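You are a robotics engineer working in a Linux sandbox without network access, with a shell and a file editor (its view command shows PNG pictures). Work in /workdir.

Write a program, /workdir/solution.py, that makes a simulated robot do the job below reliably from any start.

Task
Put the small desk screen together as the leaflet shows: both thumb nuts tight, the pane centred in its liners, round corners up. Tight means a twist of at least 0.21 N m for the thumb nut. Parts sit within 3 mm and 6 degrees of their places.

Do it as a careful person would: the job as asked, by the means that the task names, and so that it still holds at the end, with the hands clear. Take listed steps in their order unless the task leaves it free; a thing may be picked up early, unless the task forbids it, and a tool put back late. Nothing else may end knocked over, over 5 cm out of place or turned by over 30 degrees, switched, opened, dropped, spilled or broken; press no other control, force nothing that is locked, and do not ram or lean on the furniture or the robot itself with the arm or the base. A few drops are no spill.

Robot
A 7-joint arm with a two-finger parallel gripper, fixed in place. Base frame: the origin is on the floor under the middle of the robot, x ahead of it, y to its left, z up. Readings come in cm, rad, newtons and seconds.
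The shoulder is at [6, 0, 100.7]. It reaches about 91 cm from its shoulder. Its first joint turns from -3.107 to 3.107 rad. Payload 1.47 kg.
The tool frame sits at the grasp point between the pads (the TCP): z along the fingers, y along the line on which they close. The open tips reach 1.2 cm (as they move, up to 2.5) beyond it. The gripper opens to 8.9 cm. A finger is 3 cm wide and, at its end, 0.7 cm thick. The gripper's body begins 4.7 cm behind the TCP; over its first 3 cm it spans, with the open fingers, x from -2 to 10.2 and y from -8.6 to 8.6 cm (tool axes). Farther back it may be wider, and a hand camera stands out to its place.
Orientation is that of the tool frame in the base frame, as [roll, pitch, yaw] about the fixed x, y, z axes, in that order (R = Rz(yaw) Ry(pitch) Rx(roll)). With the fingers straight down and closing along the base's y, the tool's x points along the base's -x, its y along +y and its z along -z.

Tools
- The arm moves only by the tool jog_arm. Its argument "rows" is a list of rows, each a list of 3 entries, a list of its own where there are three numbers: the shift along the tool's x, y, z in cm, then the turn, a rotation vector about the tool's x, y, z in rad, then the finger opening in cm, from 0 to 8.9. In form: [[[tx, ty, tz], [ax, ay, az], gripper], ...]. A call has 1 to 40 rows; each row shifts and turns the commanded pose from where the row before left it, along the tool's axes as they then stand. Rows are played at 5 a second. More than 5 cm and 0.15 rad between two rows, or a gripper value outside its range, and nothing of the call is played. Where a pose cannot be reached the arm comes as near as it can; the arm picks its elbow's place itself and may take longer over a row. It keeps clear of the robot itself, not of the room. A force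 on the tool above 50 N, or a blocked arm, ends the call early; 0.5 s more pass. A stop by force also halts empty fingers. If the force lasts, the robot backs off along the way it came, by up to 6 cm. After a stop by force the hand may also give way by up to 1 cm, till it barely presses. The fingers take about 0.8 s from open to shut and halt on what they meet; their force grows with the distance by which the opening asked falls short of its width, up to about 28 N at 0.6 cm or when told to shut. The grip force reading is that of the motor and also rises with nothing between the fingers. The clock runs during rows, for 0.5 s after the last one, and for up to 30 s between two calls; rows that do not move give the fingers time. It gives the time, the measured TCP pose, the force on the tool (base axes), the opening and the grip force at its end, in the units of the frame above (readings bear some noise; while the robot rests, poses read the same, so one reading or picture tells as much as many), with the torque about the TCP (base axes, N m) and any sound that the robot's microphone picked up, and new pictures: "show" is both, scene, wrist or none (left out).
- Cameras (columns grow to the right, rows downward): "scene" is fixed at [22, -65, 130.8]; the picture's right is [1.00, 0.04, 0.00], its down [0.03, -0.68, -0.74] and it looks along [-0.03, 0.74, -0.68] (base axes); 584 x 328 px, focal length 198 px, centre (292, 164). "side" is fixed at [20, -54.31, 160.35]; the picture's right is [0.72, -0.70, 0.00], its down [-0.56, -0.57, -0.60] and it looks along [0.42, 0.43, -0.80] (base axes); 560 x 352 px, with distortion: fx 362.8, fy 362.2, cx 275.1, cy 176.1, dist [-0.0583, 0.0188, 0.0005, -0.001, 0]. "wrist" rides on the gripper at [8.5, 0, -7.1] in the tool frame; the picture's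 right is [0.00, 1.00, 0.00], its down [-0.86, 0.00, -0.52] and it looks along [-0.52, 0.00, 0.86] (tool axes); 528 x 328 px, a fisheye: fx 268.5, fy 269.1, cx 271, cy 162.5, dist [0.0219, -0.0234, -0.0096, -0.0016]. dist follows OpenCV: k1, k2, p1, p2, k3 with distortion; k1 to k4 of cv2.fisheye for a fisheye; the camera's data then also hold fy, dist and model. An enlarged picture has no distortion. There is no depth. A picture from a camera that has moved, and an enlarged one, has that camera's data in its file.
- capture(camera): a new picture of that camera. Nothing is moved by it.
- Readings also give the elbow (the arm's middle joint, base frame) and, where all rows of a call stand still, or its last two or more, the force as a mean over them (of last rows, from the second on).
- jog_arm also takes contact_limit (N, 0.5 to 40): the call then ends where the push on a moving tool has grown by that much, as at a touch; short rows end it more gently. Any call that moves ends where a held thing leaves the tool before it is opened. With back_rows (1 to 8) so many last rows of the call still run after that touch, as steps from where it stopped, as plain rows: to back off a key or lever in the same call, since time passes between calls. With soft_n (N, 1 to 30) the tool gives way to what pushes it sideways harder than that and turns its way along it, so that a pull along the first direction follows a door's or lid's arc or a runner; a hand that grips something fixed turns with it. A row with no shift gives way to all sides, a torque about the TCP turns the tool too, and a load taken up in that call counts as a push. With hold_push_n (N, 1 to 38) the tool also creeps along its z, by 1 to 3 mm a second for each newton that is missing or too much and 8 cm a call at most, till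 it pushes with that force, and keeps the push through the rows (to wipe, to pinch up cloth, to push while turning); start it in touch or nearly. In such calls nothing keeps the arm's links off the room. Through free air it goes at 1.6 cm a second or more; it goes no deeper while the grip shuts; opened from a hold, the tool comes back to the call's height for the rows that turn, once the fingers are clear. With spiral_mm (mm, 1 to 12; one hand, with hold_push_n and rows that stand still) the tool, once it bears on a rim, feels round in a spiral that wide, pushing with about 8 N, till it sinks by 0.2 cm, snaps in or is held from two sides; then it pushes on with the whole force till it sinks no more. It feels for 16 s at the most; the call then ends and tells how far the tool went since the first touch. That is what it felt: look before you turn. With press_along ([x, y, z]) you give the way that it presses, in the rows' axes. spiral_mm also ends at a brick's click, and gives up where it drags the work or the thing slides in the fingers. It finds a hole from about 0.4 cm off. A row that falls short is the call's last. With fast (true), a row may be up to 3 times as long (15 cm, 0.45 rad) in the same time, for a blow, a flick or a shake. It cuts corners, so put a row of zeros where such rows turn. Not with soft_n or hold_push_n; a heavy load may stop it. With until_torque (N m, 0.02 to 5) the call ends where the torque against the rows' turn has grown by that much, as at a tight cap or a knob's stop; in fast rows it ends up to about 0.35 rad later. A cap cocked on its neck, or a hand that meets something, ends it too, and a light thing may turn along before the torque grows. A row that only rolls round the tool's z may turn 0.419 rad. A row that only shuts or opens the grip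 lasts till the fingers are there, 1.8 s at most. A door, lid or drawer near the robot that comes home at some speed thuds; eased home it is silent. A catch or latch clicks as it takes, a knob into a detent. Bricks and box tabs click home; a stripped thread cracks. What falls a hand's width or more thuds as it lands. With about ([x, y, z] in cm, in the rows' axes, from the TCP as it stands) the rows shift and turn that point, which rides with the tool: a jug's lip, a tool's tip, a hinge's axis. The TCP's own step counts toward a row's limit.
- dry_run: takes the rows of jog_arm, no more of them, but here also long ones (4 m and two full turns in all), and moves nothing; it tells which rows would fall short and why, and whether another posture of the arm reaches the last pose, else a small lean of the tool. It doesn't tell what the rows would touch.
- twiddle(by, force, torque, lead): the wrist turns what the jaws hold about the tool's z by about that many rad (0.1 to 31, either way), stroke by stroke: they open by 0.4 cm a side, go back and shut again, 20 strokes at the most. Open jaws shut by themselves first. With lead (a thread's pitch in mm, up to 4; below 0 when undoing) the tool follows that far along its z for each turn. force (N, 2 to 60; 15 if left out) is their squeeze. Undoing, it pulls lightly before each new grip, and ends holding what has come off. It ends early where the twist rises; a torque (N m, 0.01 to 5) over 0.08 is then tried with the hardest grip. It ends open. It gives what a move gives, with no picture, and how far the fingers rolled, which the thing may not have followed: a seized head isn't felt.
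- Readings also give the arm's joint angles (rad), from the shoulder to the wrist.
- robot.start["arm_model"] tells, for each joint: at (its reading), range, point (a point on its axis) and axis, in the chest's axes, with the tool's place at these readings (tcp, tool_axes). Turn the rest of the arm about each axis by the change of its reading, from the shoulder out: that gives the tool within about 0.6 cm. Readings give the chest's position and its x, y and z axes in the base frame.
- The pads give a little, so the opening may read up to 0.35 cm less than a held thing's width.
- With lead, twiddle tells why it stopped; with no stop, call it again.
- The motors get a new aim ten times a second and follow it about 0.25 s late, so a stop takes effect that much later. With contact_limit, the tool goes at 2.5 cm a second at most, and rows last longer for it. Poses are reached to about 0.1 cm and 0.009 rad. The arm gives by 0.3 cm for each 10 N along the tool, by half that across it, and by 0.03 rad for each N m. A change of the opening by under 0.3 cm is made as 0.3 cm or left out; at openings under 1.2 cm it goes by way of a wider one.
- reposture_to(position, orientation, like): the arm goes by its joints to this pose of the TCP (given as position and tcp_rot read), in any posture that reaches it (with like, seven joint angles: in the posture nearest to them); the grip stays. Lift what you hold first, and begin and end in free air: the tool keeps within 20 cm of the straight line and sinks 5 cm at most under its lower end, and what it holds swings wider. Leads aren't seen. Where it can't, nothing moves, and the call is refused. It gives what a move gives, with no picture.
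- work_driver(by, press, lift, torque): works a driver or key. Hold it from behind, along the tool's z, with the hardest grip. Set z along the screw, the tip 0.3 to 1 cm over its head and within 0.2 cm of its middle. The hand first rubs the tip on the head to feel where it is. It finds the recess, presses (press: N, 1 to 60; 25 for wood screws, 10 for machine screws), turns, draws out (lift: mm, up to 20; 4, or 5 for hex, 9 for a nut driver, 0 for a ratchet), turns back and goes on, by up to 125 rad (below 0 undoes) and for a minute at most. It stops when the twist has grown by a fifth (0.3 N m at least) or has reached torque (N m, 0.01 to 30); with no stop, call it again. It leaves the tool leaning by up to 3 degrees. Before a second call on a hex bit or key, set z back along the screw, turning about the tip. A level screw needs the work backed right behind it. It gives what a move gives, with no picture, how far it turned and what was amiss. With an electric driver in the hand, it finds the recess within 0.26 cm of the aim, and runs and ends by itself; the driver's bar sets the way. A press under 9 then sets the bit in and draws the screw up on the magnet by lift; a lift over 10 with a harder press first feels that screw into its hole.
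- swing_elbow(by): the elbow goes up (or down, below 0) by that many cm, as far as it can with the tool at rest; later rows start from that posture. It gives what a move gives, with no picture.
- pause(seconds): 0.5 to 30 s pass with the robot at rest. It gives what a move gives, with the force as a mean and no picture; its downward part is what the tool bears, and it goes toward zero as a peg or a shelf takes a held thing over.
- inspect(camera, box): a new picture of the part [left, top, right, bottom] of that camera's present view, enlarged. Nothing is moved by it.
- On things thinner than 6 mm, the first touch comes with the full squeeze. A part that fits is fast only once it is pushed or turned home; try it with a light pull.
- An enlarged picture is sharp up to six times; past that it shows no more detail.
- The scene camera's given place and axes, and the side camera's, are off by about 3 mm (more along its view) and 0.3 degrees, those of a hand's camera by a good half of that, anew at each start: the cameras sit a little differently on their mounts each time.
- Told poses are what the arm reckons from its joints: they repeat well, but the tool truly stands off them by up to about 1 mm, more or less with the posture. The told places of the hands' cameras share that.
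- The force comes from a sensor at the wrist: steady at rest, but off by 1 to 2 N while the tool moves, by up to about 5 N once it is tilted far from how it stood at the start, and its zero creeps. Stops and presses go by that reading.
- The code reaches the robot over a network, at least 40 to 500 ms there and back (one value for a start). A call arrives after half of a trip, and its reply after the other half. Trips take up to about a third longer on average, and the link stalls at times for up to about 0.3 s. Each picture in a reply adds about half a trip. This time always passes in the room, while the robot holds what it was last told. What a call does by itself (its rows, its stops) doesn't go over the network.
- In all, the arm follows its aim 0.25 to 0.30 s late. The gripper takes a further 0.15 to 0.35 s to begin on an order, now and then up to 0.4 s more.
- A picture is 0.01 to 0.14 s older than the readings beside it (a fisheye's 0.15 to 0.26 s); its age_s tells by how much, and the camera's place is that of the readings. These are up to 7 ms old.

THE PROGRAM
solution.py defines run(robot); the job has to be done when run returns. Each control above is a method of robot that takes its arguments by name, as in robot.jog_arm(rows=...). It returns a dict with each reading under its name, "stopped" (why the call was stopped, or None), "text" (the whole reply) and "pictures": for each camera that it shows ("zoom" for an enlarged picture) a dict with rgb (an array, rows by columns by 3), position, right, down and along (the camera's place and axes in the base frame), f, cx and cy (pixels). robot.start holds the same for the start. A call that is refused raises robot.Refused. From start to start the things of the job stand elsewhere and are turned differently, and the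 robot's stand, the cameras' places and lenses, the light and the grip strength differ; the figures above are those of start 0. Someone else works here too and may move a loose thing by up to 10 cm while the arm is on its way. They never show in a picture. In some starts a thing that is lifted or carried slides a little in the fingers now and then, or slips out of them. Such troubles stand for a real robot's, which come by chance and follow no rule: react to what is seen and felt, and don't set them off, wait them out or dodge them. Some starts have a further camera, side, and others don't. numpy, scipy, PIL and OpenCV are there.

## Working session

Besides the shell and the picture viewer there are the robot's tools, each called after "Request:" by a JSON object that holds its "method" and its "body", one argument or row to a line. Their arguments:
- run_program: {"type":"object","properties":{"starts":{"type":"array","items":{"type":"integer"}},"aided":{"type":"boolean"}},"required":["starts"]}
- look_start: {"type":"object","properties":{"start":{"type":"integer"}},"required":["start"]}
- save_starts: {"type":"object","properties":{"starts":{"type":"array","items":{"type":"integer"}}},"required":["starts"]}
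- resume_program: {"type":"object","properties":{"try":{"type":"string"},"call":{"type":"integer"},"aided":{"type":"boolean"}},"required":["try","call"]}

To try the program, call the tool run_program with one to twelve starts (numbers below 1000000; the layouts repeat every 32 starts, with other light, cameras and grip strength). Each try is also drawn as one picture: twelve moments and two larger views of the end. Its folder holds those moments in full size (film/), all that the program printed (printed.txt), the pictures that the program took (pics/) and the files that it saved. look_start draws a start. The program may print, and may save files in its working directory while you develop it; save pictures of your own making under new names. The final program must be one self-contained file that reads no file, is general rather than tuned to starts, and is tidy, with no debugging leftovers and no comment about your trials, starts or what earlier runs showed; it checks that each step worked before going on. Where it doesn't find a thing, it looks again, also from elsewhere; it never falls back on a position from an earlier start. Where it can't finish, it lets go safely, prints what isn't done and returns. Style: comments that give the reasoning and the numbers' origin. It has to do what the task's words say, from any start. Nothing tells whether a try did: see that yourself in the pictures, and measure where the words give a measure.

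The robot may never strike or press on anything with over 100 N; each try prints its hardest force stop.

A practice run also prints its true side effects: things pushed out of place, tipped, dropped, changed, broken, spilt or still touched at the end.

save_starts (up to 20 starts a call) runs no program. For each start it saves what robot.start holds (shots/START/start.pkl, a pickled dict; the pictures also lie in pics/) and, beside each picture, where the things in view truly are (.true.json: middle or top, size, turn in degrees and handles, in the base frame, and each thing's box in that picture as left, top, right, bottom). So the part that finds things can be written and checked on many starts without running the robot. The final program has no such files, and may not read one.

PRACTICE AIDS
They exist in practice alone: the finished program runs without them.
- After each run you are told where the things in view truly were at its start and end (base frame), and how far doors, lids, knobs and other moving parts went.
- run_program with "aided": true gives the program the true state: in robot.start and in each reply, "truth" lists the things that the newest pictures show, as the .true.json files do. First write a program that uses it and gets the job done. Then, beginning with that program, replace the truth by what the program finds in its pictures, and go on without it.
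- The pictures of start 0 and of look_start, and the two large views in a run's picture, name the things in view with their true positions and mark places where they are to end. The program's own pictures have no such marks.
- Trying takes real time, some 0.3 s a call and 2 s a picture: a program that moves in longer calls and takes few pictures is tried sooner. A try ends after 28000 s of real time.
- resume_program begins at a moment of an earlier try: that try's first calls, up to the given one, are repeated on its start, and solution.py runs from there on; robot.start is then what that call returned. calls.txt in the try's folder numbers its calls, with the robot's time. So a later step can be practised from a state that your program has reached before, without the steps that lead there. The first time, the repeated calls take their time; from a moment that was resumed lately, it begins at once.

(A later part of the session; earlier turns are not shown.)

Request:
{"method": "run_program", "body": {
  "starts": [160,161,162,163,164,165,167,170,171,173,174,175],
  "aided": true
}}

```text
start 160: the program ran to its end; ended at 1126 s after 418 calls; force stops 0; side effects: none; picture: runs/035_start160/film.png
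truly, at the start (base frame, cm): screen foot plate middle [67.2, -21.6, 76.5], turned -65.0 degrees; screen clamp middle [71.8, 20.1, 78.6], turned -84.0 degrees; clamp liner middle [61.8, 22.3, 77.6], turned -78.0 degrees; screen clamp middle [71.9, 11.1, 78.6], turned -95.0 degrees; clamp liner middle [61.8, 17.3, 77.6], turned -110.0 degrees; frosted pane middle [62.0, -48.5, 84.7], turned 4.0 degrees; thumb nut middle [61.9, 11.8, 76.2], turned -90.0 degrees; thumb nut middle [61.9, 6.6, 76.2], turned -90.0 degrees; parts tray middle [68.3, 14.3, 75.5], turned -90.0 degrees
truly, at the end (base frame, cm): screen foot plate middle [67.2, -21.6, 76.5], turned -65.0 degrees; screen clamp middle [71.2, -30.8, 79.0], turned -65.0 degrees; clamp liner middle [65.2, -11.5, 80.8], turned -65.0 degrees; screen clamp middle [62.9, -12.6, 79.0], turned -65.0 degrees; clamp liner middle [73.5, -29.8, 80.8], turned 115.0 degrees; frosted pane middle [62.0, -48.5, 84.7], turned 4.0 degrees; thumb nut middle [59.8, -14.0, 78.1], turned -127.0 degrees; thumb nut middle [68.3, -32.1, 78.1], turned 113.0 degrees; leaflet middle [91.7, -13.9, 88.3], turned -91.0 degrees; parts tray middle [68.3, 14.3, 75.5], turned -90.0 degrees; pane stand middle [62.0, -48.5, 77.2], turned -86.0 degrees
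truly, parts that move: spray trigger turns from 0 (shut) to 19 (open) degrees: -0 at the start, -0 to -0 on the way, -0 at the end; spray nozzle turns from 0 (shut) to 90 (open) degrees: 0 at the start, 0 to 0 on the way, 0 at the end

start 161: the program ran to its end; ended at 1012 s after 388 calls; force stops 0; side effects: none; picture: runs/035_start161/film.png
truly, at the start (base frame, cm): screen foot plate middle [69.5, -16.5, 76.5], turned 77.0 degrees; screen clamp middle [67.8, 26.0, 78.6], turned -83.0 degrees; clamp liner middle [57.8, 28.1, 77.6], turned -77.0 degrees; screen clamp middle [67.9, 17.0, 78.6], turned -94.0 degrees; clamp liner middle [57.8, 23.1, 77.6], turned -109.0 degrees; frosted pane middle [62.5, -47.2, 84.7], turned 0.0 degrees; thumb nut middle [57.9, 17.6, 76.2], turned -89.0 degrees; thumb nut middle [58.0, 12.4, 76.2], turned -89.0 degrees; pane stand middle [62.5, -47.2, 77.2], turned -90.0 degrees
truly, at the end (base frame, cm): screen foot plate middle [69.5, -16.5, 76.5], turned 77.0 degrees; screen clamp middle [71.8, -6.9, 79.0], turned 77.0 degrees; clamp liner middle [69.3, -6.3, 80.8], turned -103.0 degrees; screen clamp middle [67.4, -26.3, 79.0], turned 77.0 degrees; clamp liner middle [64.9, -25.7, 80.8], turned 77.0 degrees; frosted pane middle [62.5, -47.2, 84.7], turned 0.0 degrees; thumb nut middle [75.0, -7.5, 78.1], turned 150.0 degrees; thumb nut middle [70.6, -27.0, 78.1], turned -115.0 degrees; leaflet middle [92.7, -8.3, 88.3], turned -94.0 degrees; parts tray middle [64.4, 20.2, 75.5], turned -89.0 degrees; pane stand middle [62.5, -47.2, 77.2], turned -90.0 degrees
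truly, parts that move: spray trigger turns from 0 (shut) to 19 (open) degrees: -0 at the start, -0 to -0 on the way, -0 at the end; spray nozzle turns from 0 (shut) to 90 (open) degrees: 0 at the start, 0 to 0 on the way, 0 at the end

start 162: the program ran to its end; ended at 843 s after 362 calls; force stops 0; side effects: none; picture: runs/035_start162/film.png
truly, at the start (base frame, cm): screen foot plate middle [58.7, -11.1, 76.5], turned -81.0 degrees; screen clamp middle [66.0, 31.6, 78.6], turned -83.0 degrees; clamp liner middle [56.0, 33.6, 77.6], turned -77.0 degrees; screen clamp middle [66.2, 22.5, 78.6], turned -94.0 degrees; clamp liner middle [56.1, 28.6, 77.6], turned -109.0 degrees; frosted pane middle [61.2, -40.2, 84.7], turned -1.0 degrees; thumb nut middle [56.2, 23.1, 76.2], turned -89.0 degrees; thumb nut middle [56.3, 17.9, 76.2], turned -89.0 degrees; parts tray middle [62.7, 25.7, 75.5], turned -89.0 degrees
truly, at the end (base frame, cm): screen foot plate middle [58.7, -11.1, 76.5], turned -81.0 degrees; screen clamp middle [60.3, -21.0, 79.0], turned -81.0 degrees; clamp liner middle [62.7, -20.7, 80.8], turned -81.0 degrees; screen clamp middle [57.0, -1.3, 79.0], turned -81.0 degrees; clamp liner middle [59.5, -0.9, 80.8], turned -81.0 degrees; frosted pane middle [61.2, -40.2, 84.7], turned -1.0 degrees; thumb nut middle [57.0, -21.6, 78.1], turned 41.0 degrees; thumb nut middle [53.7, -1.8, 78.1], turned 25.0 degrees; leaflet middle [87.0, -4.5, 88.3], turned -90.0 degrees; parts tray middle [62.6, 25.7, 75.5], turned -89.0 degrees; pane stand middle [61.2, -40.2, 77.2], turned -91.0 degrees
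truly, parts that move: spray trigger turns from 0 (shut) to 19 (open) degrees: -0 at the start, -0 to -0 on the way, -0 at the end; spray nozzle turns from 0 (shut) to 90 (open) degrees: 0 at the start, 0 to 0 on the way, 0 at the end

start 163: the program ran to its end; ended at 993 s after 407 calls; force stops 0; side effects: none; picture: runs/035_start163/film.png
truly, at the start (base frame, cm): screen foot plate middle [66.2, -14.0, 76.5], turned 115.0 degrees; screen clamp middle [68.2, 25.7, 78.6], turned -81.0 degrees; clamp liner middle [58.1, 27.4, 77.6], turned -75.0 degrees; screen clamp middle [68.7, 16.6, 78.6], turned -92.0 degrees; clamp liner middle [58.4, 22.4, 77.6], turned -107.0 degrees; frosted pane middle [68.7, -48.4, 84.7], turned -22.0 degrees; thumb nut middle [58.7, 16.9, 76.2], turned -87.0 degrees; thumb nut middle [59.0, 11.7, 76.2], turned -87.0 degrees; parts tray middle [65.0, 19.7, 75.5], turned -87.0 degrees
truly, at the end (base frame, cm): screen foot plate middle [66.2, -14.1, 76.5], turned 115.0 degrees; screen clamp middle [70.5, -23.1, 79.0], turned 115.0 degrees; clamp liner middle [59.8, -6.1, 80.8], turned -65.0 degrees; screen clamp middle [62.1, -5.0, 79.0], turned 115.0 degrees; clamp liner middle [68.3, -24.2, 80.8], turned 115.0 degrees; frosted pane middle [68.7, -48.4, 84.7], turned -22.0 degrees; thumb nut middle [73.4, -21.7, 78.1], turned 59.0 degrees; thumb nut middle [65.1, -3.6, 78.1], turned -151.0 degrees; parts tray middle [65.0, 19.7, 75.5], turned -87.0 degrees; leaflet middle [90.4, -6.3, 88.3], turned -91.0 degrees; pane stand middle [68.7, -48.4, 77.2], turned -112.0 degrees
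truly, parts that move: spray trigger turns from 0 (shut) to 19 (open) degrees: -0 at the start, -0 to -0 on the way, -0 at the end; spray nozzle turns from 0 (shut) to 90 (open) degrees: 0 at the start, 0 to 0 on the way, 0 at the end

start 164: the program ran to its end; ended at 2601 s after 1258 calls; force stops 0; side effects: screen nut0 is still touched; picture: runs/035_start164/film.png
truly, at the start (base frame, cm): screen foot plate middle [63.1, -9.7, 76.5], turned -117.0 degrees; screen clamp middle [70.1, 31.7, 78.6], turned -81.0 degrees; clamp liner middle [60.0, 33.4, 77.6], turned -75.0 degrees; screen clamp middle [70.6, 22.7, 78.6], turned -92.0 degrees; clamp liner middle [60.3, 28.4, 77.6], turned -107.0 degrees; frosted pane middle [69.1, -43.9, 84.7], turned 8.0 degrees; thumb nut middle [60.5, 22.9, 76.2], turned -87.0 degrees; thumb nut middle [60.8, 17.7, 76.2], turned -87.0 degrees; parts tray middle [66.9, 25.8, 75.5], turned -87.0 degrees
truly, at the end (base frame, cm): screen foot plate middle [63.1, -9.7, 76.5], turned -117.0 degrees; screen clamp middle [67.5, -0.7, 79.0], turned -118.0 degrees; clamp liner middle [46.2, 21.1, 77.8], turned -77.0 degrees; screen clamp middle [58.5, -18.6, 79.0], turned -117.0 degrees; clamp liner middle [46.2, 16.0, 77.8], turned -109.0 degrees; frosted pane middle [69.1, -43.9, 84.7], turned 8.0 degrees; thumb nut middle [64.5, 0.5, 79.3], turned -131.0 degrees; thumb nut middle [55.5, -17.1, 78.1], turned 109.0 degrees; parts tray middle [52.9, 13.1, 76.2], turned -89.0 degrees; leaflet middle [90.2, -7.9, 88.3], turned -90.0 degrees; pane stand middle [69.1, -43.9, 77.2], turned -82.0 degrees
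truly, parts that move: spray trigger turns from 0 (shut) to 19 (open) degrees: -0 at the start, -0 to -0 on the way, -0 at the end; spray nozzle turns from 0 (shut) to 90 (open) degrees: 0 at the start, 0 to 0 on the way, 0 at the end

start 165: the program ran to its end; ended at 772 s after 262 calls; force stops 0; side effects: screen nut1 on the floor; picture: runs/035_start165/film.png
truly, at the start (base frame, cm): screen foot plate middle [64.7, -10.4, 76.5], turned -89.0 degrees; screen clamp middle [61.2, 31.8, 78.6], turned -72.0 degrees; clamp liner middle [50.9, 31.8, 77.6], turned -66.0 degrees; screen clamp middle [63.1, 23.0, 78.6], turned -83.0 degrees; clamp liner middle [52.0, 26.9, 77.6], turned -98.0 degrees; frosted pane middle [60.5, -39.7, 84.7], turned 16.0 degrees; thumb nut middle [53.2, 21.6, 76.2], turned -78.0 degrees; thumb nut middle [54.3, 16.5, 76.2], turned -78.0 degrees; pane stand middle [60.5, -39.7, 77.2], turned -74.0 degrees; leaflet middle [86.0, -7.6, 88.3], turned -90.0 degrees
truly, at the end (base frame, cm): screen foot plate middle [64.7, -10.4, 76.5], turned -89.0 degrees; screen clamp middle [64.4, -0.4, 79.0], turned -89.0 degrees; clamp liner middle [50.9, 31.8, 77.6], turned -66.0 degrees; screen clamp middle [64.9, -20.4, 79.0], turned -89.0 degrees; clamp liner middle [52.0, 26.9, 77.6], turned -98.0 degrees; frosted pane middle [60.5, -39.7, 84.7], turned 16.0 degrees; thumb nut middle [61.5, -20.4, 78.1], turned 45.0 degrees; thumb nut middle [-49.1, -260.0, 0.8], turned 127.0 degrees; leaflet middle [86.0, -7.6, 88.3], turned -90.0 degrees; parts tray middle [59.0, 25.4, 75.5], turned -78.0 degrees; spray head middle [96.6, -38.6, 88.4], turned -71.0 degrees
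truly, parts that move: spray trigger turns from 0 (shut) to 19 (open) degrees: -0 at the start, -0 to -0 on the way, -0 at the end; spray nozzle turns from 0 (shut) to 90 (open) degrees: 0 at the start, 0 to 0 on the way, 0 at the end

start 167: the program ran to its end; ended at 2337 s after 836 calls; force stops 0; side effects: none; picture: runs/035_start167/film.png
truly, at the start (base frame, cm): screen foot plate middle [59.2, -8.9, 76.5], turned 90.0 degrees; screen clamp middle [63.7, 31.6, 78.6], turned -85.0 degrees; clamp liner middle [53.7, 34.0, 77.6], turned -79.0 degrees; screen clamp middle [63.5, 22.6, 78.6], turned -96.0 degrees; clamp liner middle [53.6, 29.1, 77.6], turned -111.0 degrees; frosted pane middle [57.6, -36.6, 84.7], turned 5.0 degrees; thumb nut middle [53.5, 23.6, 76.2], turned -91.0 degrees; thumb nut middle [53.4, 18.4, 76.2], turned -91.0 degrees; parts tray middle [60.0, 25.9, 75.5], turned -91.0 degrees
truly, at the end (base frame, cm): screen foot plate middle [59.3, -8.9, 76.5], turned 90.0 degrees; screen clamp middle [59.4, 1.1, 79.0], turned 90.0 degrees; clamp liner middle [56.9, 1.1, 80.8], turned 89.0 degrees; screen clamp middle [59.3, -18.9, 79.0], turned 89.0 degrees; clamp liner middle [56.8, -18.9, 80.8], turned 89.0 degrees; frosted pane middle [57.6, -36.6, 84.7], turned 5.0 degrees; thumb nut middle [62.7, 1.0, 78.1], turned 39.0 degrees; thumb nut middle [62.6, -19.0, 78.1], turned -70.0 degrees; parts tray middle [60.0, 25.9, 75.5], turned -91.0 degrees; leaflet middle [87.8, 0.2, 88.3], turned -80.0 degrees; pane stand middle [57.6, -36.6, 77.2], turned -85.0 degrees
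truly, parts that move: spray trigger turns from 0 (shut) to 19 (open) degrees: -0 at the start, -0 to -0 on the way, -0 at the end; spray nozzle turns from 0 (shut) to 90 (open) degrees: 0 at the start, 0 to 0 on the way, 0 at the end

start 170: the program ran to its end; ended at 1036 s after 439 calls; force stops 0; side effects: none; picture: runs/035_start170/film.png
truly, at the start (base frame, cm): screen foot plate middle [59.7, -8.6, 76.5], turned -128.0 degrees; screen clamp middle [64.6, 31.1, 78.6], turned -82.0 degrees; clamp liner middle [54.5, 33.0, 77.6], turned -76.0 degrees; screen clamp middle [64.9, 22.1, 78.6], turned -93.0 degrees; clamp liner middle [54.7, 28.0, 77.6], turned -108.0 degrees; frosted pane middle [58.7, -42.1, 84.7], turned -8.0 degrees; thumb nut middle [54.8, 22.5, 76.2], turned -88.0 degrees; thumb nut middle [55.0, 17.3, 76.2], turned -88.0 degrees; pane stand middle [58.7, -42.1, 77.2], turned -98.0 degrees; leaflet middle [86.9, -4.2, 88.3], turned -93.0 degrees
truly, at the end (base frame, cm): screen foot plate middle [59.7, -8.6, 76.5], turned -128.0 degrees; screen clamp middle [53.5, -16.5, 79.0], turned -128.0 degrees; clamp liner middle [55.4, -18.0, 80.8], turned -128.0 degrees; screen clamp middle [65.8, -0.7, 79.0], turned -127.0 degrees; clamp liner middle [67.8, -2.3, 80.8], turned 52.0 degrees; frosted pane middle [58.7, -42.1, 84.7], turned -8.0 degrees; thumb nut middle [63.1, 1.3, 78.1], turned 35.0 degrees; thumb nut middle [50.8, -14.4, 78.1], turned 118.0 degrees; leaflet middle [86.9, -4.2, 88.3], turned -93.0 degrees; parts tray middle [61.2, 25.2, 75.5], turned -88.0 degrees; pane stand middle [58.7, -42.1, 77.2], turned -98.0 degrees
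truly, parts that move: spray trigger turns from 0 (shut) to 19 (open) degrees: -0 at the start, -0 to -0 on the way, -0 at the end; spray nozzle turns from 0 (shut) to 90 (open) degrees: 0 at the start, 0 to 0 on the way, 0 at the end

start 171: the program ran to its end; ended at 896 s after 388 calls; force stops 0; side effects: none; picture: runs/035_start171/film.png
truly, at the start (base frame, cm): screen foot plate middle [62.2, -12.5, 76.5], turned -74.0 degrees; screen clamp middle [64.5, 25.7, 78.6], turned -84.0 degrees; clamp liner middle [54.5, 28.0, 77.6], turned -78.0 degrees; screen clamp middle [64.5, 16.7, 78.6], turned -95.0 degrees; clamp liner middle [54.5, 23.0, 77.6], turned -110.0 degrees; frosted pane middle [56.4, -41.9, 84.7], turned 17.0 degrees; thumb nut middle [54.5, 17.5, 76.2], turned -90.0 degrees; thumb nut middle [54.5, 12.3, 76.2], turned -90.0 degrees; parts tray middle [61.0, 20.0, 75.5], turned -90.0 degrees
truly, at the end (base frame, cm): screen foot plate middle [62.2, -12.5, 76.5], turned -74.0 degrees; screen clamp middle [64.9, -22.1, 79.0], turned -74.0 degrees; clamp liner middle [67.3, -21.5, 80.8], turned 106.0 degrees; screen clamp middle [59.4, -2.9, 79.0], turned -74.0 degrees; clamp liner middle [61.8, -2.2, 80.8], turned -74.0 degrees; frosted pane middle [56.4, -41.9, 84.7], turned 17.0 degrees; thumb nut middle [56.2, -3.8, 78.1], turned -6.0 degrees; thumb nut middle [61.7, -23.0, 78.1], turned 0.0 degrees; leaflet middle [86.3, -4.8, 88.3], turned -86.0 degrees; parts tray middle [60.9, 18.5, 75.5], turned -98.0 degrees; pane stand middle [56.4, -41.9, 77.2], turned -73.0 degrees
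truly, parts that move: spray trigger turns from 0 (shut) to 19 (open) degrees: -0 at the start, -0 to -0 on the way, -0 at the end; spray nozzle turns from 0 (shut) to 90 (open) degrees: 0 at the start, 0 to 0 on the way, 0 at the end

start 173: the program ran to its end; ended at 2211 s after 375 calls; force stops 0; side effects: screen clamp1 on the floor; picture: runs/035_start173/film.png
truly, at the start (base frame, cm): screen foot plate middle [59.5, -7.1, 76.5], turned 123.0 degrees; screen clamp middle [63.4, 31.6, 78.6], turned -86.0 degrees; clamp liner middle [53.5, 34.2, 77.6], turned -80.0 degrees; screen clamp middle [63.1, 22.5, 78.6], turned -97.0 degrees; clamp liner middle [53.3, 29.2, 77.6], turned -112.0 degrees; frosted pane middle [59.2, -38.8, 84.7], turned 13.0 degrees; thumb nut middle [53.2, 23.7, 76.2], turned -92.0 degrees; thumb nut middle [53.0, 18.5, 76.2], turned -92.0 degrees
truly, at the end (base frame, cm): screen foot plate middle [59.5, -7.1, 76.5], turned 123.0 degrees; screen clamp middle [65.2, -15.4, 79.0], turned 124.0 degrees; clamp liner middle [53.5, 34.2, 77.6], turned -80.0 degrees; screen clamp middle [34.9, -23.6, 1.6], turned -127.0 degrees; clamp liner middle [53.3, 29.2, 77.6], turned -112.0 degrees; frosted pane middle [59.2, -38.8, 84.7], turned 13.0 degrees; thumb nut middle [53.2, 23.7, 76.2], turned -92.0 degrees; thumb nut middle [53.0, 18.5, 76.2], turned -92.0 degrees; parts tray middle [59.7, 25.9, 75.5], turned -92.0 degrees
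truly, parts that move: spray trigger turns from 0 (shut) to 19 (open) degrees: -0 at the start, -0 to -0 on the way, -0 at the end; spray nozzle turns from 0 (shut) to 90 (open) degrees: 0 at the start, 0 to 0 on the way, 0 at the end

start 174: the program ran to its end; ended at 1036 s after 416 calls; force stops 0; side effects: none; picture: runs/035_start174/film.png
truly, at the start (base frame, cm): screen foot plate middle [61.2, -3.0, 76.5], turned -70.0 degrees; screen clamp middle [66.2, 36.2, 78.6], turned -83.0 degrees; clamp liner middle [56.2, 38.2, 77.6], turned -77.0 degrees; screen clamp middle [66.4, 27.1, 78.6], turned -94.0 degrees; clamp liner middle [56.3, 33.2, 77.6], turned -109.0 degrees; frosted pane middle [56.1, -36.9, 84.7], turned -6.0 degrees; thumb nut middle [56.4, 27.7, 76.2], turned -89.0 degrees; thumb nut middle [56.5, 22.5, 76.2], turned -89.0 degrees; parts tray middle [62.8, 30.4, 75.5], turned -89.0 degrees
truly, at the end (base frame, cm): screen foot plate middle [61.2, -3.0, 76.5], turned -70.0 degrees; screen clamp middle [64.5, -12.4, 79.0], turned -70.0 degrees; clamp liner middle [60.1, 7.2, 80.8], turned -70.0 degrees; screen clamp middle [57.7, 6.3, 79.0], turned -70.0 degrees; clamp liner middle [66.8, -11.5, 80.8], turned 111.0 degrees; frosted pane middle [56.1, -36.9, 84.7], turned -6.0 degrees; thumb nut middle [54.5, 5.2, 78.1], turned 26.0 degrees; thumb nut middle [61.5, -13.6, 78.1], turned -117.0 degrees; parts tray middle [62.8, 30.4, 75.5], turned -89.0 degrees; leaflet middle [87.4, 0.0, 88.3], turned -89.0 degrees
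truly, parts that move: spray trigger turns from 0 (shut) to 19 (open) degrees: -0 at the start, -0 to -0 on the way, -0 at the end; spray nozzle turns from 0 (shut) to 90 (open) degrees: 0 at the start, 0 to 0 on the way, 0 at the end

start 175: the program ran to its end; ended at 849 s after 380 calls; force stops 0; side effects: none; picture: runs/035_start175/film.png
truly, at the start (base frame, cm): screen foot plate middle [65.4, -6.5, 76.5], turned 69.0 degrees; screen clamp middle [70.5, 34.5, 78.6], turned -85.0 degrees; clamp liner middle [60.5, 37.0, 77.6], turned -79.0 degrees; screen clamp middle [70.3, 25.5, 78.6], turned -96.0 degrees; clamp liner middle [60.4, 32.0, 77.6], turned -111.0 degrees; frosted pane middle [58.4, -33.9, 84.7], turned -2.0 degrees; thumb nut middle [60.3, 26.5, 76.2], turned -91.0 degrees; thumb nut middle [60.2, 21.3, 76.2], turned -91.0 degrees; parts tray middle [66.9, 28.9, 75.5], turned -91.0 degrees
truly, at the end (base frame, cm): screen foot plate middle [65.4, -6.5, 76.5], turned 69.0 degrees; screen clamp middle [69.0, 2.7, 79.0], turned 69.0 degrees; clamp liner middle [66.6, 3.6, 80.8], turned -111.0 degrees; screen clamp middle [62.0, -16.0, 79.0], turned 69.0 degrees; clamp liner middle [59.6, -15.1, 80.8], turned 69.0 degrees; frosted pane middle [58.4, -33.9, 84.7], turned -2.0 degrees; thumb nut middle [72.1, 1.6, 78.1], turned -128.0 degrees; thumb nut middle [65.0, -17.1, 78.1], turned 39.0 degrees; leaflet middle [91.7, -1.8, 88.3], turned -95.0 degrees; parts tray middle [66.9, 28.9, 75.5], turned -91.0 degrees; pane stand middle [58.4, -33.9, 77.2], turned -92.0 degrees
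truly, parts that move: spray trigger turns from 0 (shut) to 19 (open) degrees: -0 at the start, -0 to -0 on the way, -0 at the end; spray nozzle turns from 0 (shut) to 90 (open) degrees: 0 at the start, 0 to 0 on the way, 0 at the end
```

```bash
cd /workdir && ls runs | tail -15 && wc -l src/*.py && cat build.sh
```

```text
034_start154
034_start155
034_start156
035_start160
035_start161
035_start162
035_start163
035_start164
035_start165
035_start167
035_start170
035_start171
035_start173
035_start174
035_start175
  304 src/a_geom.py
  278 src/b_vision.py
  205 src/c_arm.py
  362 src/d_scene.py
  727 src/e_job.py
 1876 total
#!/bin/sh
# build.sh dev [extra.py] | stage N [extra.py] | final
cd /workdir
cat src/a_geom.py src/b_vision.py src/c_arm.py src/d_scene.py src/e_job.py > lib.py
case $1 in
 dev) cat lib.py $2 dev/debug.py > solution.py;;
 stage) (cat lib.py; echo "STAGE=$2"; cat $3 dev/debug.py) > solution.py;;
 final) grep -v '# DEV$' lib.py > solution.py;;
esac
python3 -m py_compile solution.py && wc -l solution.py
```

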